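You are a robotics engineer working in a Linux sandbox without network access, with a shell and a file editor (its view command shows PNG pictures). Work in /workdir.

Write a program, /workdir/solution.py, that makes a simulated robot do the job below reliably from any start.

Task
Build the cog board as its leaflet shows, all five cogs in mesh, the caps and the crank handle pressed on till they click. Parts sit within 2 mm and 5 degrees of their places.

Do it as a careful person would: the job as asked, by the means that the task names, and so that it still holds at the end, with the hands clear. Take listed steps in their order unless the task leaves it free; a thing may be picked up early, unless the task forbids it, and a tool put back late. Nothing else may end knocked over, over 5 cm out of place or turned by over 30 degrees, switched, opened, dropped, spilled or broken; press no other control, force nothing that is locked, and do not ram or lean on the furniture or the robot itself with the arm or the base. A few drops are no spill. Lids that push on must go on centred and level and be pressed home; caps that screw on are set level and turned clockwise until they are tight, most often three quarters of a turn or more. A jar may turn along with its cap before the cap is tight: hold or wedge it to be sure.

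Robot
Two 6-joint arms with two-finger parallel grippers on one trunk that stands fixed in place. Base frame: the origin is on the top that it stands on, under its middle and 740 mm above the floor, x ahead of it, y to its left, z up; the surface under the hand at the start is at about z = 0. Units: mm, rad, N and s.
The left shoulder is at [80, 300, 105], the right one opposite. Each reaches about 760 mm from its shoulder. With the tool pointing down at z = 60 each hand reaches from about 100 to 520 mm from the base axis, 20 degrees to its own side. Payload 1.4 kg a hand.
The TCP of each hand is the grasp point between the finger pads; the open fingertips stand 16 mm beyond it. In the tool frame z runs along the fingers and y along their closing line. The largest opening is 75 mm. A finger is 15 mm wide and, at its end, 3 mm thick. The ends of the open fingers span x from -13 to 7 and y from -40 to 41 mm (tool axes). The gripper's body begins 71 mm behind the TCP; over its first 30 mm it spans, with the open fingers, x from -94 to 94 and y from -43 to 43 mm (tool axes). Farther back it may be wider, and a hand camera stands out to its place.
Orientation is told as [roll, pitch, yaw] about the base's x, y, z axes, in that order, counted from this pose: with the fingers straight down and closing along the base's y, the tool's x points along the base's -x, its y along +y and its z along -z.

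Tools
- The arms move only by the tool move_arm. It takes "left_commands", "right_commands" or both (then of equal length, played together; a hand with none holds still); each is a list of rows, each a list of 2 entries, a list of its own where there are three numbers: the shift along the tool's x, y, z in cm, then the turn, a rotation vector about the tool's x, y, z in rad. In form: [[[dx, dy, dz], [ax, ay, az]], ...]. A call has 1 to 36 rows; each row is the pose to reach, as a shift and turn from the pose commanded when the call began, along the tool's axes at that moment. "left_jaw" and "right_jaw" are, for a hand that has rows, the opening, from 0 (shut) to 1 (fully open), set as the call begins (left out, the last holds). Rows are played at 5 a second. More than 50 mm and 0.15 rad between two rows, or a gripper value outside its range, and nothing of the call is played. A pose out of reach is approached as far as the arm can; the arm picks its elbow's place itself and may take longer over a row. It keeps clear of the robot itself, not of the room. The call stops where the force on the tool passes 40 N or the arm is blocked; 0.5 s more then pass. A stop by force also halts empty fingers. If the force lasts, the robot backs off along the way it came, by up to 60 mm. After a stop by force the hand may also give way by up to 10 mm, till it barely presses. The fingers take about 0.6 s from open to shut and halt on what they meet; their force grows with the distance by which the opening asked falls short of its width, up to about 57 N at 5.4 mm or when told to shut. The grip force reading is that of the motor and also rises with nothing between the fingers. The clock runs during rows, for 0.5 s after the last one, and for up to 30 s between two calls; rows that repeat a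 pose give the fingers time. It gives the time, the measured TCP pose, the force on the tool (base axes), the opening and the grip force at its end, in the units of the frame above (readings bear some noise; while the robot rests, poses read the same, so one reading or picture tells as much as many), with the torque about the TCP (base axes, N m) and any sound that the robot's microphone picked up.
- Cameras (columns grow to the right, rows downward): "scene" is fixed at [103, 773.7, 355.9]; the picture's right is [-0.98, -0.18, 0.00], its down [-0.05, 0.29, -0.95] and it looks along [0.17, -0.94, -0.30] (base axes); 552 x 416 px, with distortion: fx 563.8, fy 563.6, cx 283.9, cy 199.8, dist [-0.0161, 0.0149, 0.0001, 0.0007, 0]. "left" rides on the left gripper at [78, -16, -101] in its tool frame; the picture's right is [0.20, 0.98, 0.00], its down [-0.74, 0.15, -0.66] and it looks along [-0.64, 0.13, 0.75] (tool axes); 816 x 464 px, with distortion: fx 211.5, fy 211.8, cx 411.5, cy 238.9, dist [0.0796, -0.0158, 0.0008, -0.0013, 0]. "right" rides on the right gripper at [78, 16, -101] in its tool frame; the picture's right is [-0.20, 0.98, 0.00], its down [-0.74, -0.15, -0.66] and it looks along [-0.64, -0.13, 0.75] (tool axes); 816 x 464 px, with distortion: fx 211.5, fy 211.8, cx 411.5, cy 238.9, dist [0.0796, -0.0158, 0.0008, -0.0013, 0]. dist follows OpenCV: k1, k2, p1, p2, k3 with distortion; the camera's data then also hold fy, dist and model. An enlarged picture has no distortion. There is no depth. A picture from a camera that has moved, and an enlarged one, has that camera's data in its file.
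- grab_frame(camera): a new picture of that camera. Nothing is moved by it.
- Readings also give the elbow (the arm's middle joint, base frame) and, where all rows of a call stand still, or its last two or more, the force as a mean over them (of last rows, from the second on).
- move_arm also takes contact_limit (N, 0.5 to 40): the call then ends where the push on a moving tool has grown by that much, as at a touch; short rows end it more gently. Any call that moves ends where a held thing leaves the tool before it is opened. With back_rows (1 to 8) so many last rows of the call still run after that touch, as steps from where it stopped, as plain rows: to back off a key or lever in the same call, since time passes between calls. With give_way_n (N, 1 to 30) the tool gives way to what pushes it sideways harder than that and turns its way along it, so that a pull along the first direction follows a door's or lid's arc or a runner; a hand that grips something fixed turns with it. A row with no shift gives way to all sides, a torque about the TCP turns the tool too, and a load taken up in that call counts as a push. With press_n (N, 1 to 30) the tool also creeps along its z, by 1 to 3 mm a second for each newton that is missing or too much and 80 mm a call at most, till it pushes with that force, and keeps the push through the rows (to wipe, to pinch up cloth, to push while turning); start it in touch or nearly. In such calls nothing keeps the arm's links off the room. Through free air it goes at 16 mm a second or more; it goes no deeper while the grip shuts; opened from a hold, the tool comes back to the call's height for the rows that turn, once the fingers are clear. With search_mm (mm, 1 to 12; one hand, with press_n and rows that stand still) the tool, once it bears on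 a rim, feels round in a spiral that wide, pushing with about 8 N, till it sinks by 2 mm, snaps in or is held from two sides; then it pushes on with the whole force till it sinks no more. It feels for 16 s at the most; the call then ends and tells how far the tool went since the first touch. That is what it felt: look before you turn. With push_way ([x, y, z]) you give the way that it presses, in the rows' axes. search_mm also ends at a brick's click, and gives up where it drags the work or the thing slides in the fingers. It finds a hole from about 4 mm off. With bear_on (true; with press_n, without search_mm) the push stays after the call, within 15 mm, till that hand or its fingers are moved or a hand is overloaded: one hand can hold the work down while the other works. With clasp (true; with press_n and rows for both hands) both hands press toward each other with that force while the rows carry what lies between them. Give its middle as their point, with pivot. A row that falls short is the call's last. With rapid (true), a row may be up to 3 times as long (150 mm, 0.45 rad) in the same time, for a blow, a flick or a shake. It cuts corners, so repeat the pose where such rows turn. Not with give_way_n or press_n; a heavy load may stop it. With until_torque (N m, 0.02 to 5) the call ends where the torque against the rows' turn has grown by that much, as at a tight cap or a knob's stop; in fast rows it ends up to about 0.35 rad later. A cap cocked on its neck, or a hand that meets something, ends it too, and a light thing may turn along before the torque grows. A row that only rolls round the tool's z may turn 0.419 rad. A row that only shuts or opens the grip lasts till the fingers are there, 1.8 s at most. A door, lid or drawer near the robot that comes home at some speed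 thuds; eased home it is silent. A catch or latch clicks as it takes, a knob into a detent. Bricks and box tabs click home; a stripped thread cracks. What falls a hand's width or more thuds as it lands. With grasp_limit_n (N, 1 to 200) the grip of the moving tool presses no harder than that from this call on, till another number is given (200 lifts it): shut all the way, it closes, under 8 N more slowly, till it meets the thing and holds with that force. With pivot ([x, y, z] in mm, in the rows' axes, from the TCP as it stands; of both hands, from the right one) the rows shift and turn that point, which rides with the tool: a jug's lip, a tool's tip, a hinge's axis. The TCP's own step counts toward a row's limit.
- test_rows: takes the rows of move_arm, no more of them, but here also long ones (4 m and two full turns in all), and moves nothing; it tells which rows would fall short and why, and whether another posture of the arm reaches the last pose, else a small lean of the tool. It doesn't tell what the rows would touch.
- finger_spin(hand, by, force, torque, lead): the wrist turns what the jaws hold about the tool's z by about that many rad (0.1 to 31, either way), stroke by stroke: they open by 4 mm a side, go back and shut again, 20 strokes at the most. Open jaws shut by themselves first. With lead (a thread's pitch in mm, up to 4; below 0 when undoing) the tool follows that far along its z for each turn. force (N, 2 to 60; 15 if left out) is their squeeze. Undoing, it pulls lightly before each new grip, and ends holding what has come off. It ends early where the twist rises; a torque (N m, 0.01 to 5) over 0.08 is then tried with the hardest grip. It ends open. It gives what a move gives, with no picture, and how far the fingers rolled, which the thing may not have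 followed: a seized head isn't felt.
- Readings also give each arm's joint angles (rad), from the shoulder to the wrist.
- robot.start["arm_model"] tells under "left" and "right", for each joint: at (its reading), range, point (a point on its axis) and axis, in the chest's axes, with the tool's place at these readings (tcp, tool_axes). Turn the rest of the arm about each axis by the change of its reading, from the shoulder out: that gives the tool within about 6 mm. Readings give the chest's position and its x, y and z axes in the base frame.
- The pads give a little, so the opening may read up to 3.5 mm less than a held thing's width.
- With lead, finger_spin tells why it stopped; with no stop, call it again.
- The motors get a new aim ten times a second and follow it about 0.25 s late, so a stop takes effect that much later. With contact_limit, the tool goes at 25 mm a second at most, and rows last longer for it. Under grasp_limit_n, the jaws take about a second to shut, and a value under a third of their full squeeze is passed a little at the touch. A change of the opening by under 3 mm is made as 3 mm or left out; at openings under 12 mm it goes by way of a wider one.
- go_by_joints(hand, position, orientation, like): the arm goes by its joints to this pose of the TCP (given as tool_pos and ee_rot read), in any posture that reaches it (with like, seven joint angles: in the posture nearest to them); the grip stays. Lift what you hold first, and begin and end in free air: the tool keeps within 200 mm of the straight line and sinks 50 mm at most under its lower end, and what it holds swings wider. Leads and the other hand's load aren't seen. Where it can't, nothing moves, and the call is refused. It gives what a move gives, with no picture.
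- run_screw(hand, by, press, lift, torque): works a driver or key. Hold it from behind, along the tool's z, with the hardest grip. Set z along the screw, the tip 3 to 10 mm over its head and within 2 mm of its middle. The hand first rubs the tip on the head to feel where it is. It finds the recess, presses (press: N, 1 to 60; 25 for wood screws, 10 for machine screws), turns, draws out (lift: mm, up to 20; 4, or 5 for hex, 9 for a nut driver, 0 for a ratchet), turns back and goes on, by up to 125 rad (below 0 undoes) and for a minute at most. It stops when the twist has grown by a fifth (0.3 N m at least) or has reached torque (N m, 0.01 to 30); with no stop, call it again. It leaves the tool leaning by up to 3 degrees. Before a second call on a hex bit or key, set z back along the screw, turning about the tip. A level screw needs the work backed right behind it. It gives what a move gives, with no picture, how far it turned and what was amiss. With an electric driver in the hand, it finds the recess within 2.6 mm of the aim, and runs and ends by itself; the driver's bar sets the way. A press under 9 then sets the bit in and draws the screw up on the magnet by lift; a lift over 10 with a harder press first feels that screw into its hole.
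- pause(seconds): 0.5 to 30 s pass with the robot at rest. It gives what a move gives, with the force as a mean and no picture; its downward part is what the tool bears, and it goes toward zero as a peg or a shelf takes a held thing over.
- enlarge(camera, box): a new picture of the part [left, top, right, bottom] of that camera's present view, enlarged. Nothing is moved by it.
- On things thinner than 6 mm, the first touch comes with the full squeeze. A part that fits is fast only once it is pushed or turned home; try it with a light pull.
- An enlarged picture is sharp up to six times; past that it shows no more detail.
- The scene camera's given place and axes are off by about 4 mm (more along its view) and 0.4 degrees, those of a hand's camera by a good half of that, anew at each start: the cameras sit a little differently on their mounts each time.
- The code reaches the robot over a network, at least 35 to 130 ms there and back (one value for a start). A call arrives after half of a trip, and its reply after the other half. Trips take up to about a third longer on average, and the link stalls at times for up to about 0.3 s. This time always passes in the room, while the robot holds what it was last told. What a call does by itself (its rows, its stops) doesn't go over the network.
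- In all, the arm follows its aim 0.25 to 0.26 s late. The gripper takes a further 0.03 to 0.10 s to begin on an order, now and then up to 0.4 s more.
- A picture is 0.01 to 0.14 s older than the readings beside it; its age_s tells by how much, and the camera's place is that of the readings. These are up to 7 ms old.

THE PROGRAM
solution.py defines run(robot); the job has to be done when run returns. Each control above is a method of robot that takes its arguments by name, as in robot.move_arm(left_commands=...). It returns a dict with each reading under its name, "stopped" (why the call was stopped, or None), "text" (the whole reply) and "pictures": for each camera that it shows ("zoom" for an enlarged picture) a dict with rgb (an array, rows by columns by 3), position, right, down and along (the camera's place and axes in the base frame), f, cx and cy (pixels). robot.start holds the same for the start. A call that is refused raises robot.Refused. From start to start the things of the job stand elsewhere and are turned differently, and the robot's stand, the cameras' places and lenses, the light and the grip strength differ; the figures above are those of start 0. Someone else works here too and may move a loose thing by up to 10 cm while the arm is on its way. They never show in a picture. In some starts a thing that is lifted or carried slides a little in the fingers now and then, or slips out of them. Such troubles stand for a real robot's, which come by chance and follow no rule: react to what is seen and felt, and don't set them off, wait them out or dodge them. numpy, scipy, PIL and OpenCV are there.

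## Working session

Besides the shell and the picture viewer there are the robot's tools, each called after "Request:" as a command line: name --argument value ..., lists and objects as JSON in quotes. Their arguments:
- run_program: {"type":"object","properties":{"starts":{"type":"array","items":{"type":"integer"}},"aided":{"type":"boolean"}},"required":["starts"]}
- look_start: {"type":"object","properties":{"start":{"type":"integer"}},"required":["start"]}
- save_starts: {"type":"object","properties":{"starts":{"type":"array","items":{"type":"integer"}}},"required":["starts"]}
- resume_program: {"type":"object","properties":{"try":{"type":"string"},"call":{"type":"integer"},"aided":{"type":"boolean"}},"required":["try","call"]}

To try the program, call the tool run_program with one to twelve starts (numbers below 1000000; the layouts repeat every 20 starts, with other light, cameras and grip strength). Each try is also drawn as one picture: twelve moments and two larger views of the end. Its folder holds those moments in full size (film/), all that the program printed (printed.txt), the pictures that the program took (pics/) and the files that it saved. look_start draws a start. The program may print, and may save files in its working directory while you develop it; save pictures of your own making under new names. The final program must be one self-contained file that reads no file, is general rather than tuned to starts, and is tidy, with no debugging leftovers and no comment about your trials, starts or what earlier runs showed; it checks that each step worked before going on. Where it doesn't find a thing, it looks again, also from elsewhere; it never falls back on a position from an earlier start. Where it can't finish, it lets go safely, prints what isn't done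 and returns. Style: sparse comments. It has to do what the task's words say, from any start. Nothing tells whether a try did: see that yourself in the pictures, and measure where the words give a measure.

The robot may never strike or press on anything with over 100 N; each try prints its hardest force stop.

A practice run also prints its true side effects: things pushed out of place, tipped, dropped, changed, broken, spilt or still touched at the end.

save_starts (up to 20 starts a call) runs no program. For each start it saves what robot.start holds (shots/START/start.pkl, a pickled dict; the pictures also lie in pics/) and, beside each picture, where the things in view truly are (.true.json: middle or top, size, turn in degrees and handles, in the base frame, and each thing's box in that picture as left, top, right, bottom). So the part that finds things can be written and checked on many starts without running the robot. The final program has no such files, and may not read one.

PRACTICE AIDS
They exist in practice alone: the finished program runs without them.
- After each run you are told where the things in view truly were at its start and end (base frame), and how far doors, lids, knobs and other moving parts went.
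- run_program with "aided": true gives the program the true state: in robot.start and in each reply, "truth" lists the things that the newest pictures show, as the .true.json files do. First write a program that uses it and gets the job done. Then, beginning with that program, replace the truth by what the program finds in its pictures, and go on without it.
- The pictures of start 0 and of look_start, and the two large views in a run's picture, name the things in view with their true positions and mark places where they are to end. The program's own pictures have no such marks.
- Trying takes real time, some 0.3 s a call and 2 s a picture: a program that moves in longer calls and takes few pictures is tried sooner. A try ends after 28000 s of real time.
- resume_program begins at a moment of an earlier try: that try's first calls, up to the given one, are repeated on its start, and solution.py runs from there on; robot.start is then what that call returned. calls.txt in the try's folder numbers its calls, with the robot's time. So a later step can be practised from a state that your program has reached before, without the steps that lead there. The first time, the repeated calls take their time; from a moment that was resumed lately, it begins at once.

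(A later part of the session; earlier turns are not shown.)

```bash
        if not (scene.see_board(arm, views) and scene.see_seat(arm, views, seat)):
            note("NOT SEATED")  #dbg

    def slide_down(self, arm, seat):
        for _ in range(12):
            z = (arm.tool @ arm.grasp)[2, 3]
            if z < seat.level + 0.8:
                return
            self.lower(arm, max(z - 8, seat.level - 2))

    def press(self, arm, seat):
        for force in (3, 6, 9, 12, 16, 20, 24, 28, 32):
            arm.play([(arm.aim + arm.q + arm.lean_on(force)) / 2] + [arm.q + arm.lean_on(force)] * 2)
            note("press", force, (inv(self.scene.board) @ arm.tool @ arm.grasp)[:3, 3], "lean %.1f" % np.degrees(lean(arm.tool @ arm.grasp)), arm.force, [l for l in arm.text.split("\n") if "left_" not in l and "right_" not in l and "chest" not in l and "time_s" not in l])  #dbg
            if "click" in arm.text:
                return

    def choose(self, seat):
        """The loose part for a seat; caps go to the pegs in their order across the table."""
        scene = self.scene
        if not any(t.score > 0.6 for t in scene.best(seat.kind)):
            self.search(seat.kind, scene.board[1, 3])
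        things = sorted(scene.best(seat.kind), key=lambda t: t.pose[1, 3])
        across = [(scene.board @ scene.goal(s))[1, 3] for s in scene.seats if s.kind is seat.kind and s.pose is None]
        rank = sum(y < (scene.board @ scene.goal(seat))[1, 3] for y in across)
        return things[round(rank * (len(things) - 1) / max(len(across) - 1, 1))]

    def fill(self, seat):
        scene = self.scene
        lift, exact = seat.entry - seat.level + 22, seat.kind is COGS[0]
        thing = self.choose(seat)
        for _ in range(3):
            arm, spot = self.fetch(thing, scene.board @ scene.goal(seat), lift, exact)
            if spot is None:
                return self.put_on(arm, seat)
            self.set_down(arm, spot)
            thing = scene.things[-1]

    def build(self):
        self.survey()
        for seat in self.scene.seats:
            for attempt in range(3):
                try:
                    note("=====", seat.name)  #dbg
                    self.fill(seat)
                    break
                except Setback as trouble:
                    print(trouble)
                    if any(arm.load for arm in self.arms):
                        raise
            else:
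                raise Setback("gave up")
        for arm in self.arms:
            self.park(arm)


def run(robot):
    robot = record(robot)  #dbg
    job = Job(robot)
    try:
        job.build()
    except Setback as trouble:
        print("Not done:", trouble)
    finally:  #dbg
        finish(job)  #dbg
EOF
python3 - <<'EOF'
s=open('/workdir/src/e_job.py').read()
s=s.replace('''np.dstack(np.mgrid[110:420:20, -300:301:20, 2:3]).reshape(3, -1).T if False else \\
            np.mgrid''','np.mgrid').replace(' - arm.base[:2] - 0)',' - arm.base[:2])')
open('/workdir/src/e_job.py','w').write(s)
s=open('/workdir/src/b_vision.py').read()
s=s.replace('BOARD = [(Mesh(slab','PEG_MESH = Mesh(lathe(PEG, n=20))\nBOARD = [(Mesh(slab')
open('/workdir/src/b_vision.py','w').write(s)
s=open('/workdir/src/c_arm.py').read()
s=s.replace('''        self.gain = white''','''        self.mount_doubt = np.diag([2.0] * 3 + [0.004] * 3) ** 2
        self.gain = white''')
open('/workdir/src/c_arm.py','w').write(s)
EOF
cat > src/z_debug.py <<'EOF'


import pickle as _pk, os as _os, time as _tm
_D = dict(n=0, t=0.0, calls=[], log=[], k=0, save=True)
np.set_printoptions(precision=2, suppress=True, linewidth=250)
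def note(*a):
    line = "[%d %.0fs] " % (_D["n"], _D["t"]) + " ".join(("%.2f" % x if isinstance(x, float) else str(x)) for x in a)
    _D["log"].append(line)
def trace(arm, reply, part):
    extra = [l for l in reply["text"].split("\n") if not l.startswith(("left_", "right_", "chest", "time_s"))]
    if extra or reply["stopped"]: note("REPLY", reply["stopped"], extra, arm.width)
def snap(name, views, items, blockers=()):
    if not _D["save"]: return
    v = views[-1]; im = np.clip(v.image, 0, 255).astype(np.uint8)[..., ::-1].copy()
    for mesh, T in items:
        P, u, n = mesh.outline(v, T)
        for p in u[~hidden(apply(T, P), blockers, 0.6)]: cv2.circle(im, tuple(int(x) for x in np.round(p * 16)), 10, (255, 0, 255) if name in ("load", "white", "yellow", "green") else (255, 255, 0), -1, cv2.LINE_AA, 4)
    _D["k"] += 1; cv2.imwrite("d%03d_%02d_%s.jpg" % (_D["n"], _D["k"] % 100, name), im, [cv2.IMWRITE_JPEG_QUALITY, 88])
class record:
    def __init__(s, r): s.r = r; s.start = r.start; s.Refused = r.Refused; _D["start"] = r.start
    def __getattr__(s, name):
        def call(**kw):
            out = getattr(s.r, name)(**kw); _D["n"] += 1; _D["t"] = out.get("time_s", _D["t"])
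            keep = {k: v for k, v in out.items() if k != "pictures"}
            keep["pictures"] = {c: {**{k: v for k, v in p.items() if k != "rgb"}, "png": cv2.imencode(".png", p["rgb"])[1] if _D["save"] else None} for c, p in out.get("pictures", {}).items()}
            _D["calls"].append((name, kw, keep)); return out
        return call
def finish(job):
    if not _D["save"]: return
    open("log.txt", "w").write("\n".join(_D["log"]) + "\n")
    _pk.dump((_D["start"], _D["calls"]), open("rec.pkl", "wb"))
    print("calls", _D["n"], "cpu %.0f" % _tm.process_time(), "filled", len(job.scene.filled()), "notseated", sum("NOT SEATED" in l for l in _D["log"]))
EOF
cat > dev/build.sh <<'EOF'
#!/bin/bash
cd /workdir
if [ "$1" = final ]; then cat src/[a-y]_*.py | grep -v '#dbg$' > solution.py; else cat src/[a-z]_*.py > solution.py; fi
python3 -m py_compile solution.py && wc -l solution.py
EOF
chmod +x dev/build.sh; dev/build.sh
cat > dev/t2.py <<'EOF'
from lib import *
base=np.array([60,300,105.])
for r in (170,205,240):
    for z in (130,140,150,160):
        for tilt in (-.15,0,.15):
            q=inverse(base,tool_pose([60+r,300,z],0,tilt)); print(r,z,tilt,q[1:4],end=' | ')
        print()
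EOF
cd dev; python3 t2.py
```

```text
1582 solution.py
170 130 -0.15 [-0.09  1.92  1.45] | 170 130 0 [-0.22  2.    1.36] | 170 130 0.15 [-0.36  2.09  1.27] | 
170 140 -0.15 [-0.09  1.89  1.49] | 170 140 0 [-0.22  1.96  1.4 ] | 170 140 0.15 [-0.36  2.04  1.31] | 
170 150 -0.15 [-0.09  1.84  1.53] | 170 150 0 [-0.22  1.92  1.44] | 170 150 0.15 [-0.35  2.    1.35] | 
170 160 -0.15 [-0.08  1.8   1.57] | 170 160 0 [-0.21  1.88  1.48] | 170 160 0.15 [-0.35  1.95  1.38] | 
205 130 -0.15 [0.05 1.79 1.45] | 205 130 0 [-0.09  1.89  1.34] | 205 130 0.15 [-0.23  1.99  1.23] | 
205 140 -0.15 [0.05 1.76 1.49] | 205 140 0 [-0.09  1.85  1.38] | 205 140 0.15 [-0.22  1.95  1.27] | 
205 150 -0.15 [0.05 1.72 1.53] | 205 150 0 [-0.08  1.81  1.42] | 205 150 0.15 [-0.22  1.91  1.31] | 
205 160 -0.15 [0.05 1.67 1.57] | 205 160 0 [-0.08  1.76  1.46] | 205 160 0.15 [-0.21  1.86  1.34] | 
240 130 -0.15 [0.18 1.65 1.47] | 240 130 0 [0.04 1.76 1.34] | 240 130 0.15 [-0.09  1.88  1.21] | 
240 140 -0.15 [0.18 1.61 1.51] | 240 140 0 [0.05 1.72 1.38] | 240 140 0.15 [-0.09  1.84  1.24] | 
240 150 -0.15 [0.18 1.56 1.55] | 240 150 0 [0.05 1.68 1.42] | 240 150 0.15 [-0.09  1.8   1.28] | 
240 160 -0.15 [0.18 1.52 1.59] | 240 160 0 [0.05 1.63 1.46] | 240 160 0.15 [-0.08  1.75  1.32] | 
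```

```bash
cd /workdir && ls && wc -l src/*.py && cat src/a_geom.py src/b_vision.py
```

```text
__pycache__
dev
pics
runs
shots
solution.py
src
start0
  115 src/a_geom.py
  447 src/b_vision.py
  284 src/c_arm.py
  255 src/d_eyes.py
  449 src/e_job.py
   32 src/z_debug.py
 1582 total
"""Builds the cog board: five cogs in mesh, five caps and the crank handle."""
import cv2
import numpy as np
from scipy.spatial import ConvexHull
from scipy.spatial.transform import Rotation

PI = np.pi
DOWN = np.diag([-1.0, 1.0, -1.0])
norm = np.linalg.norm


# ---------------------------------------------------------------- poses

def rot(v):
    return cv2.Rodrigues(np.array(v, float))[0]


def rotvec(R):
    return cv2.Rodrigues(np.ascontiguousarray(R[:3, :3]))[0].ravel()


def pose(p=(0, 0, 0), R=None):
    T = np.eye(4)
    T[:3, 3] = p
    if R is not None:
        T[:3, :3] = R
    return T


def spin(yaw, p=(0, 0, 0)):
    return pose(p, rot([0, 0, yaw]))


def inv(T):
    return pose(-T[:3, :3].T @ T[:3, 3], T[:3, :3].T)


def apply(T, X):
    return np.asarray(X, float) @ T[:3, :3].T + T[:3, 3]


def nudge(T, d):
    return pose(T[:3, 3] + d[:3], rot(d[3:]) @ T[:3, :3])


def between(A, B):
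    """The shift and turn d with nudge(A, d) == B."""
    turn = Rotation.from_matrix(B[:3, :3] @ A[:3, :3].T).as_rotvec()
    return np.r_[B[:3, 3] - A[:3, 3], turn]


def raised(T, h):
    return pose([0, 0, h]) @ T


def heading(T):
    return np.arctan2(T[1, 0], T[0, 0])


def lean(T):
    return np.arccos(np.clip(T[2, 2], -1, 1))


def wrap(a, period=2 * PI):
    return (a + period / 2) % period - period / 2


def tool_pose(p, yaw, tilt=0.0):
    """Fingers down at p; a positive tilt points them away from the camera."""
    return pose(p, rot([0, 0, yaw]) @ rot([0, -tilt, 0]) @ DOWN)


# ---------------------------------------------------------------- arm geometry

LINKS = [([0, 0, 0], 2), ([19.5, 0, 0], 1), ([0, 0, 264], 1),
         ([-59.9, 0, 245.35], 1), ([-0.26, 0, 73.7], 0), ([0, 0, 0], 2)]
FLANGE = pose([-44.05, 0, -166.4], DOWN)
LOW = np.array([-2.5, -1.5, 0.08, -1.5, -1.5, -2.02])
HIGH = np.array([2.5, 2.0, 3.0, 1.5, 1.5, 2.02])


def forward(base, q, frames=False):
    T, chain = pose(base), []
    for j, (shift, axis) in enumerate(LINKS):
        turn = rot(np.eye(3)[axis] * q[j])
        T = T @ pose(shift, rot([0, -PI, 0]) @ turn if j == 4 else turn)
        chain.append(T)
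    T = T @ FLANGE
    return (T, chain) if frames else T


def jacobian(base, q):
    T, chain = forward(base, q, True)
    axes = np.array([F[:3, link[1]] for F, link in zip(chain, LINKS)])
    arms = T[:3, 3] - np.array([F[:3, 3] for F in chain])
    return np.vstack([np.cross(axes, arms).T, axes.T])


def inverse(base, T):
    """Joint angles for a tool pose (elbow up), or None out of reach."""
    W = T @ inv(FLANGE)
    x, y, z = W[:3, 3] - base
    swing = np.arctan2(y, x)
    R = rot([0, 0, -swing]) @ W[:3, :3]
    pitch = np.arctan2(R[0, 2], R[2, 2])
    x, _, z = np.array([np.hypot(x, y) - 19.5, 0, z]) + rot([0, pitch, 0]) @ LINKS[4][0]
    upper, fore = 264.0, np.hypot(59.9, 245.35)
    cosine = (x * x + z * z - upper ** 2 - fore ** 2) / (2 * upper * fore)
    if abs(cosine) > 0.995:
        return None
    bend = np.arccos(cosine)
    shoulder = np.arctan2(x, z) - np.arctan2(fore * np.sin(bend), upper + fore * cosine)
    elbow = bend + np.arctan2(59.9, 245.35)
    return np.array([swing, shoulder, elbow, wrap(pitch + PI - shoulder - elbow),
                     -np.arcsin(R[1, 2]), np.arctan2(R[1, 0], R[1, 1])])


# ---------------------------------------------------------------- shapes

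def ring(r, z, centre=(0, 0), n=36):
    a = np.arange(n) * 2 * PI / n
    return np.c_[centre[0] + r * np.cos(a), centre[1] + r * np.sin(a), np.full(n, float(z))]


def lathe(profile, centre=(0, 0), n=36):
    return np.array([ring(r, z, centre, n) for r, z in profile])


def slab(half_x, half_y, z0, z1, fillet, y=0.0):
    rings = []
    for a in np.array([0, 1, 2, 2, 3, 4]) * PI / 4:
        r = max(fillet * np.sin(a), 0.01)
        z = (z0 + fillet if len(rings) < 3 else z1 - fillet) - fillet * np.cos(a)
        edge = []
        for k, signs in enumerate([(1, 1), (-1, 1), (-1, -1), (1, -1)]):
            t = PI / 2 * (k + np.arange(4) / 3)
            edge += list(np.multiply(signs, [half_x - fillet, half_y - fillet]) + r * np.c_[np.cos(t), np.sin(t)])
        edge = np.array(edge) + [0, y]
        ahead = np.roll(edge, -1, 0)
        points = [p + (q - p) * s for k, (p, q) in enumerate(zip(edge, ahead))
                  for s in (np.arange(16) / 16 if k % 4 == 3 else [0])]
        rings.append(np.c_[points, np.full(len(points), z)])
    return np.array(rings)


def gear(teeth):
    pitch = 2.5 * teeth
    root = pitch - 6.05
    flank = [(np.sqrt(root ** 2 - 3.31 ** 2), 3.31), (pitch + 0.33, 3.15), (pitch + 4.5, 1.09)]
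    tooth = [(x, -y, 0) for x, y in flank] + [(x, y, 0) for x, y in flank[::-1]]
    tooth.append((root * np.cos(PI / teeth), root * np.sin(PI / teeth), 0))
    edge = np.vstack([apply(spin(2 * PI * k / teeth), tooth) for k in range(teeth)])
    return np.array([edge, edge + [0, 0, DISC]])


def hull(points):
    planes = ConvexHull(np.reshape(points, (-1, 3))).equations
    return np.unique(planes.round(4), axis=0)


class Mesh:
    """Closed solids, each given as a stack of rings."""

    def __init__(self, *solids):
        points, quads, edges, normals, spots, self.lids = [], [], [], [], [], []
        first = face = 0
        for solid in solids:
            m, n, _ = solid.shape
            flat = solid.reshape(-1, 3)
            index = first + np.arange(m * n).reshape(m, n)
            ahead = np.roll(index, -1, 1)
            quad = np.stack([index[:-1], ahead[:-1], ahead[1:], index[1:]], -1).reshape(-1, 4)
            corner = flat[quad - first]
            normals += [np.cross(corner[:, 2] - corner[:, 0], corner[:, 3] - corner[:, 1]), [[0, 0, -1], [0, 0, 1]]]
            spots += [corner.mean(1), [solid[0, 0], solid[-1, 0]]]
            side = face + np.arange((m - 1) * n).reshape(m - 1, n)
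            face += side.size + 2
            tier = np.vstack([np.full(n, face - 2), side, np.full(n, face - 1)])
            edges += [np.stack([index, ahead, tier[1:], tier[:-1]], -1).reshape(-1, 4),
                      np.stack([index[:-1], index[1:], np.roll(side, 1, 1), side], -1).reshape(-1, 4)]
            points.append(flat)
            quads.append(quad)
            self.lids += [index[0], index[-1]]
            first += m * n
        self.points, self.quads, self.edges, self.normals, self.spots = map(
            np.vstack, (points, quads, edges, normals, spots))

    def mask(self, view, T):
        out = np.zeros(view.valid.shape, np.uint8)
        X = apply(T, self.points)
        u = np.round(np.clip(view.pixels(X), -5000, 5000) * 16).astype(np.int32)
        ahead = X[:, 2] > 10
        for quad in u[self.quads[ahead[self.quads].all(1)]]:
            cv2.fillConvexPoly(out, quad, 1, 8, 4)
        for lid in self.lids:
            if ahead[lid].sum() > 2:
                cv2.fillPoly(out, [u[lid[ahead[lid]]]], 1, 8, 4)
        return out

    def outline(self, view, T):
        """Model points along the silhouette, with their pixels and outward normals."""
        front = ((inv(T)[:3, 3] - self.spots) * self.normals).sum(1) > 0
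        X = apply(T, self.points)
        u = view.pixels(X)
        e = self.edges[front[self.edges[:, 2]] != front[self.edges[:, 3]]]
        e = e[(X[e[:, :2], 2] > 20).all(1) & (view.inside(u[e[:, :2]], -300)).all(1)]
        along = u[e[:, 1]] - u[e[:, 0]]
        length = norm(along, axis=1) + 1e-9
        run = np.r_[0, np.cumsum(length)]
        marks = np.arange(1.5, run[-1], 3.0)
        k = np.searchsorted(run, marks) - 1
        share = ((marks - run[k]) / length[k])[:, None]
        P = self.points[e[k, 0]] * (1 - share) + self.points[e[k, 1]] * share
        n = along[k, ::-1] * [-1, 1] * (np.where(front[e[k, 2]], 1, -1) / length[k])[:, None]
        u = view.pixels(apply(T, P))
        keep = view.inside(u, 5) & (pick(view.valid, u) > 0)
        if keep.any():
            own = self.mask(view, T)
            keep &= (pick(own, u + 2 * n) == 0) & (pick(own, u + 4 * n) == 0)
        return P[keep], u[keep], n[keep]


class Kind:
    """A sort of part: its looks, its bulk and where the fingertips take it."""

    def __init__(self, name, colour, mesh, bulk, width, tips, teeth=0):
        self.name, self.colour, self.width, self.tips, self.teeth = name, colour, width, tips, teeth
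        self.mesh, self.bulk = mesh, bulk
        self.layers = [(mesh, colour)]
        self.hulls = [hull(lathe([(r, z0), (r, z1)], (x, 0), 12)) for x, r, z0, z1 in bulk]
        self.radius = max(b[1] for b in bulk)
        self.height = max(b[3] for b in bulk)


def cog(colour, teeth, pin=False):
    solids = [gear(teeth), lathe([(11.1, DISC), (11.1, 24.8), (9.9, 26)])]
    bulk = [(0, 2.5 * teeth + 4.5, 0, 12), (0, 11.3, 12, 26)] + [(CRANK, 3.6, 12, PIN_TOP)] * pin
    return Kind(colour + " cog", colour, Mesh(*solids), bulk, 22.2, 14.0, teeth)


def fingers(width):
    solids = []
    for side in (1, -1):
        rings = []
        for z, front, back, thick, inner in FINGER:
            P = np.array([(front, inner, z), (front, inner + thick, z),
                          (back, inner + min(thick, 4), z), (back, inner, z)])
            P[:, 1] = side * (P[:, 1] + width / 2)
            rings.append(P[::side])
        solids.append(np.array(rings))
    return solids


def hand_hulls(width):
    return [(PALM_HULL, np.eye(4))] + [(planes, pose([0, side * width / 2, 0]))
                                       for side, planes in FINGER_HULLS]


TIP = 15.3
FINGER = [(-62, 6.6, -87, 24, 3), (-45, 6.57, -58.4, 18.4, 2.96),
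          (-11.75, 6.37, -29.2, 6.93, 0.73), (14.85, 6.36, -5.15, 3.08, -0.17)]
FINGER_HULLS = [(side, hull(solid[k:k + 2])) for side, solid in zip((1, -1), fingers(0)) for k in range(3)]
PALM_HULL = hull([(x, y, z) for x in (-96, 25) for y in (-52, 52) for z in (-200, -60)])

DISC, CRANK, PIN_TOP = 11.1, 26.4, 23.2
BOARD_TOP, SHOULDER, STUD_TOP = 18.0, 45.2, 54.8
BOARD_HALF = np.array([74.8, 165.0])
PEG = [(5, 18), (5, 44.4), (4.2, SHOULDER), (3.3, SHOULDER + 0.01), (3.3, 53.3), (1.8, STUD_TOP)]
PEG_MESH = Mesh(lathe(PEG, n=20))
BOARD = [(Mesh(slab(*BOARD_HALF, 0, BOARD_TOP, 2.7)), "board"),
         (Mesh(slab(64.9, 7.4, 17, 21.7, 0.4, 152.3)), "red")]
COGS = [cog("red", 16, True), cog("yellow", 8), cog("blue", 14), cog("green", 10), cog("orange", 12)]
CAP = Kind("cap", "white", Mesh(lathe([(10, 0), (10, 12.45), (6.05, 16.45)])), [(0, 10, 0, 16.5)], 20.0, 3.0)
HANDLE = Kind("handle", "purple", Mesh(lathe([(7.56, 0), (7.56, 12.8), (9, 24.4), (9, 41.2), (6.2, 46)])),
              [(0, 9, 0, 46)], 18.0, 27.0)
KINDS = COGS + [CAP, HANDLE]
LINKS_BETWEEN_PEGS = [2.5 * (a.teeth + b.teeth) + 1 for a, b in zip(COGS, COGS[1:])]


# ---------------------------------------------------------------- pictures

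# hue, hue tolerance, least and most saturation, least value
COLOURS = {"wood": (34, 15, 0.25, 0.72, 0.25), "red": (358, 14, 0.5, 1, 0.14),
           "yellow": (50, 10, 0.6, 1, 0.2), "blue": (213, 14, 0.55, 1, 0.2),
           "green": (110, 28, 0.42, 1, 0.12), "orange": (21, 10, 0.68, 1, 0.2),
           "purple": (275, 25, 0.35, 1, 0.1), "dark": (0, 200, -1, 0.2, -1)}


def pick(image, u):
    return image[np.clip(np.rint(u[..., 1]).astype(int), 0, image.shape[0] - 1),
                 np.clip(np.rint(u[..., 0]).astype(int), 0, image.shape[1] - 1)]


def white_balance(picture):
    """Gains that make the gripper's body, always in view, a neutral grey."""
    image = cv2.GaussianBlur(picture["rgb"].astype(np.float32), (0, 0), 1.5)
    grey = np.median(image[370:450, 350:460].reshape(-1, 3), 0) + 1e-3
    return (grey.mean() / grey * (52 / grey.mean()) ** 0.6).astype(np.float32)


def camera_pose(picture):
    axes = np.c_[picture["right"], picture["down"], picture["along"]]
    return pose(picture["position"], Rotation.from_matrix(axes).as_matrix())


class View:
    """An undistorted, colour-balanced picture."""

    def __init__(self, picture, gain):
        self.f, self.centre = picture["f"], np.array([picture["cx"], picture["cy"]]) - 0.5
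        rgb = picture["rgb"]
        self.size = np.array(rgb.shape[1::-1])
        self.valid = np.ones(rgb.shape[:2], np.uint8)
        if "dist" in picture:
            K = [np.array([[self.f, 0, self.centre[0]], [0, fy, self.centre[1]], [0, 0, 1]])
                 for fy in (picture["fy"], self.f)]
            maps = cv2.initUndistortRectifyMap(K[0], np.array(picture["dist"]), None, K[1],
                                               rgb.shape[1::-1], cv2.CV_32FC1)
            rgb = cv2.remap(rgb, *maps, cv2.INTER_CUBIC)
            y, x = np.indices(rgb.shape[:2])
            near = np.hypot(x - self.centre[0], y - self.centre[1]) < 1.85 * self.f
            self.valid = (near & self.inside(np.dstack(maps), 2)).astype(np.uint8)
        self.image = cv2.GaussianBlur(rgb.astype(np.float32), (0, 0), 0.7) * gain
        self.hsv = cv2.split(cv2.cvtColor(self.image / 255, cv2.COLOR_RGB2HSV))
        self.masks = {}

    def pixels(self, X):
        return X[..., :2] / np.maximum(X[..., 2:], 1e-3) * self.f + self.centre

    def ray(self, u):
        return np.r_[(u - self.centre) / self.f, 1]

    def inside(self, u, margin):
        return ((u >= margin) & (u < self.size - margin)).all(-1)

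    def mask(self, colour):
        if colour not in self.masks:
            h, s, v = self.hsv
            if colour == "board":
                found = self.mask("wood") + self.mask("red") > 0
            elif colour == "white":
                r, g, b = cv2.split(self.image)
                found = (s < 0.17) & (v > 0.4) & (r + b > 1.87 * g)
            else:
                hue, spread, low, high, value = COLOURS[colour]
                found = (np.abs((h - hue + 180) % 360 - 180) < spread) & (s > low) & (s <= high) & (v > value)
                if colour == "dark":
                    found &= v < 0.38
            self.masks[colour] = (found & (self.valid > 0)).astype(np.float32)
        return self.masks[colour]

    def edges(self, u, n, reach, colour):
        """Offsets along n to the nearest edge of that colour, and which were found."""
        t = np.arange(-reach - 3, reach + 3.01, 0.5)
        grid = (u[:, None] + n[:, None] * t[:, None]).astype(np.float32)

        def across(image):
            return cv2.remap(image, grid[..., 0], grid[..., 1], cv2.INTER_LINEAR, borderMode=cv2.BORDER_REPLICATE)

        line, t = across(self.image), t[6:-6]
        slope = norm(line[:, 7:-5] - line[:, 5:-7], axis=2)
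        own = across(self.mask(colour or "wood"))
        if colour:
            drop = np.clip(own[:, 1:-11] - own[:, 11:-1], 0, 1)
            score = np.minimum(slope, 25) * drop + 0.02 * slope * (drop > 0.4)
        else:
            score = slope * own[:, 2:-10] * 0.7
        peak = np.zeros(slope.shape, bool)
        peak[:, 1:-1] = (slope[:, 1:-1] >= slope[:, :-2]) & (slope[:, 1:-1] > slope[:, 2:])
        score = score * peak * np.exp(-0.7 * (t / reach) ** 2)
        i, k = np.arange(len(u)), np.clip(score.argmax(1), 1, len(t) - 2)
        a, b, c = slope[i, k - 1], slope[i, k], slope[i, k + 1]
        offset = t[k] + 0.25 * np.clip((a - c) / np.minimum(a - 2 * b + c, -1e-6), -1, 1)
        return offset, (score[i, k] > 2.5) & (pick(self.valid, u + n * (offset[:, None] + 3)) > 0)


def hidden(X, blockers, margin):
    """Which points (camera frame) lie behind any of the convex blockers."""
    out = np.zeros(len(X), bool)
    for planes, T in blockers:
        normals = planes[:, :3] @ T[:3, :3].T
        room = margin + normals @ T[:3, 3] - planes[:, 3]
        rate = X @ normals.T
        with np.errstate(divide="ignore", invalid="ignore"):
            t = room / rate
        enter = np.where(rate < 0, t, 0).max(1)
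        leave = np.where(rate > 0, t, 1).min(1)
        out |= enter < np.minimum(leave, 1)
    return out


class Fit:
    """Pose of a model in the camera frame from its silhouette edges, given a prior."""

    def __init__(self, views, layers, prior, covariance, blockers, reaches, start=None, margin=1.0):
        self.pose = prior if start is None else start
        belief = np.linalg.inv(covariance)
        for reach in reaches:
            matches, seen = self.match(views, layers, blockers, reach, margin)
            P, u, n, f, layer = matches
            for _ in range(3):
                X = apply(self.pose, P)
                miss = ((X[:, :2] / X[:, 2:] - u) * n).sum(1) * X[:, 2]
                pull = np.c_[n, -(X[:, :2] * n).sum(1) / X[:, 2]]
                J = np.c_[pull, np.cross(X - self.pose[:3, 3], pull)]
                pixel = X[:, 2] / f
                scale = np.maximum(reach / 4, 0.35 * pixel)
                weight = 1 / (1 + (miss / scale) ** 2) / ((0.6 * pixel) ** 2 + 0.04 + (reach / 3) ** 2)
                self.information = J.T @ (J * weight[:, None])
                self.pose = nudge(self.pose, -np.linalg.solve(
                    self.information + belief, J.T @ (weight * miss) + belief @ between(prior, self.pose)))
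        agree = np.abs(miss) < 0.3 + 0.6 * pixel
        self.seen = seen
        self.agree = np.bincount(layer[agree], minlength=len(layers))
        self.quality = self.agree.sum() / (seen.sum() + 5)
        self.covariance = np.linalg.inv(self.information + belief)
        shift = between(prior, self.pose)
        self.surprise = np.sqrt(shift @ belief @ shift)

    def match(self, views, layers, blockers, reach, margin):
        found, seen = [np.zeros((0, 9))], np.zeros(len(layers), int)
        for view in views:
            for k, (mesh, colour) in enumerate(layers):
                if colour is None and reach > 2.5:
                    continue
                P, u, n = mesh.outline(view, self.pose)
                X = apply(self.pose, P)
                free = ~hidden(X, blockers, margin)
                if not free.any():
                    continue
                P, u, n = P[free], u[free], n[free]
                span = np.clip(reach * view.f / np.median(X[free, 2]), 1.5, 45)
                offset, ok = view.edges(u, n, span, colour)
                u = (u + n * offset[:, None] - view.centre) / view.f
                found.append(np.c_[P, u, n, np.full(len(P), view.f), np.full(len(P), k)][ok])
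                seen[k] += len(P)
        found = np.vstack(found)
        return (found[:, :3], found[:, 3:5], found[:, 5:7], found[:, 7], found[:, 8].astype(int)), seen


# ---------------------------------------------------------------- finding things

def spread(T, sigma):
    """Covariance of a pose whose uncertainties are given along the axes of T."""
    A = np.kron(np.eye(2), T[:3, :3]) * sigma
    return A @ A.T


def hand_mask(view, tool, width):
    palm = np.array([[(25, -52, z), (25, 52, z), (-96, 52, z), (-96, -52, z)] for z in (-125, -60)], float)
    return cv2.dilate(Mesh(palm, *fingers(width)).mask(view, tool), np.ones((5, 5), np.uint8))


def guess_board(view, camera, covered):
    """Rough poses of the board, from a top view of the wood-coloured area."""
    cell = 5.0
    x, y = np.mgrid[0:620:cell, -650:650:cell]
    X = apply(inv(camera), np.dstack([x, y, np.full(x.shape, 14.0)]))
    u = view.pixels(X)
    known = (X[..., 2] > 0) & view.inside(u, 0) & (pick(view.valid, u) > 0) & (pick(covered, u) == 0)
    wood, red = (pick(view.mask(colour), u) * known for colour in ("wood", "red"))
    parts = sum(pick(view.mask(kind.colour), u) for kind in KINDS) > 0
    other = (known & ~parts & (wood == 0)).astype(np.float32)
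    offsets = np.dstack(np.mgrid[-42:43, -42:43]) * cell
    found = []
    for yaw in np.arange(60) * PI / 30:
        p = offsets @ rot([0, 0, yaw])[:2, :2]
        out = (np.abs(p) - BOARD_HALF).max(2)
        inside, rim = out < 0, (out > 5) & (out < 25)
        strip = (np.abs(p[..., 0]) < 68) & (np.abs(p[..., 1] - 153) < 12)
        score = sum(cv2.filter2D(image, -1, kernel.astype(np.float32), borderType=cv2.BORDER_CONSTANT)
                    for image, kernel in ((wood, inside - 2.0 * rim - strip), (other, 0.5 * rim - inside), (red, 3 * strip)))
        k = score.argmax()
        found.append((score.flat[k], spin(yaw, [x.flat[k], y.flat[k], 0])))
    score, best = max(found, key=lambda f: f[0])
    return [best, best @ spin(PI)] if score > 400 else []


def find_pegs(shots):
    """The five pegs in the board's frame, from (view, board pose, covered pixels) triples."""
    x, y = np.mgrid[-55:55:0.6, -150:140:0.6]
    spots = np.dstack([x, y, np.zeros(x.shape)])
    total, count = np.zeros(x.shape), np.zeros(x.shape)
    marks = [(a, r, z) for a in (90, -90) for r, z in ((5, 22), (5, 28), (5, 34), (5, 40), (5, 44), (3.3, 52))]
    marks += [(a, 3.3, 53.3) for a in (-45, 0, 45)] + [(a, 5, 18) for a in (135, 180, 225)]
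    for view, T, covered in shots:
        away = (spots - inv(T)[:3, 3]) * [1, 1, 0]
        away /= norm(away, axis=2, keepdims=True)
        image = np.log(view.image + 20)
        slope = np.sqrt((cv2.Sobel(image, -1, 1, 0) ** 2 + cv2.Sobel(image, -1, 0, 1) ** 2).sum(2)) / 8
        slope = slope / (slope + 0.05)
        scale = view.f / T[2, 3]
        ridge = cv2.GaussianBlur(slope, (0, 0), max(0.2 * scale, 0.4)) - cv2.GaussianBlur(slope, (0, 0), max(scale, 2))
        usable = cv2.erode((view.mask("wood") + view.mask("orange") > 0) & (1 - covered), np.ones((5, 5), np.uint8))
        for angle, r, z in marks:
            u = view.pixels(apply(T, spots + away @ rot([0, 0, np.radians(angle)]).T * r + [0, 0, z])).astype(np.float32)
            ok = view.inside(u, 3) & (pick(usable, u) > 0)
            total += ok * cv2.remap(ridge, u[..., 0], u[..., 1], cv2.INTER_LINEAR)
            count += ok
    score = (total / (count + 10)).astype(np.float32)
    peaks = np.flatnonzero(score == cv2.dilate(score, np.ones((5, 5), np.uint8)))
    peaks = peaks[np.argsort(-score.flat[peaks])[:120]]
    places, worth = np.c_[x.flat[peaks], y.flat[peaks]], score.flat[peaks]
    step = places[:, None] - places
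    chains, value = [[k] for k in range(len(peaks))], worth
    for link in LINKS_BETWEEN_PEGS:
        options = value[:, None] - 0.003 * (norm(step, axis=2) - link) ** 2 - 9 * (step[..., 1] < 10)
        chains = [chains[j] + [k] for k, j in enumerate(options.argmax(0))]
        value = options.max(0) + worth
    return places[chains[value.argmax()]]


def overlap(a, b):
    return (a & b).sum() / max((a | b).sum(), 1)


def centroid(mask):
    m = cv2.moments(mask.astype(np.uint8), True)
    return np.array([m["m10"], m["m01"]]) / max(m["m00"], 1)


def lay_on(view, camera, u, height):
    """Where a pixel's ray meets a level plane."""
    ray = camera[:3, :3] @ view.ray(u)
    return camera[:3, 3] + ray * (height - camera[2, 3]) / min(ray[2], -1e-3)


def find_parts(view, camera, covered, kind, ground):
    """(score, pose) of each patch of colour that has the outline of such a part standing upright."""
    clear = (view.valid > 0) & (covered == 0)
    colour = ((view.mask(kind.colour) > 0) & clear).astype(np.uint8)
    colour = cv2.morphologyEx(colour, cv2.MORPH_CLOSE, np.ones((3, 3), np.uint8))
    n, labels, stats, middles = cv2.connectedComponentsWithStats(colour)
    found = []
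    for k in np.flatnonzero(stats[1:, 4] > 25) + 1:
        middle = 0.45 * kind.height
        p = lay_on(view, camera, middles[k], middle)
        p = lay_on(view, camera, middles[k], middle + ground(p)) - [0, 0, middle]
        size = stats[k, 4] * (apply(inv(camera), p)[2] / view.f) ** 2 / (4 * kind.radius * max(kind.radius, middle))
        if not (0 < p[0] < 580 and abs(p[1]) < 720 and 0.15 < size < 3):
            continue
        patch, tries = labels == k, []
        for turn in range(6 if kind.teeth else 1):
            for _ in range(1 if turn else 3):
                T = spin(turn * PI / 3 / max(kind.teeth, 1), p)
                whole = kind.mesh.mask(view, inv(camera) @ T) > 0
                shown = whole & clear
                if shown.any():
                    p = p + lay_on(view, camera, middles[k], p[2] + middle) - lay_on(view, camera, centroid(shown), p[2] + middle)
            tries.append((overlap(shown, patch) * min(0.3 + shown.sum() / (whole.sum() + 1), 1), T))
        score, T = max(tries, key=lambda t: t[0])
        if score > 0.45:
            found.append((score, T))
    return found


def turn_to_pin(view, T):
    """The red cog's pose turned by whole teeth so that its x axis runs through the pin."""
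    turns = [T @ spin(k * PI / 8) for k in range(16)]
    probe = [(CRANK + dx, dy, z) for dx in (-1.5, 1.5) for dy in (-1.5, 1.5) for z in (16, 19, 22)]
    wood = [pick(view.mask("wood"), view.pixels(apply(turn, probe))).mean() for turn in turns]
    return turns[int(np.argmax(wood))] if max(wood) > 0.45 else None
```

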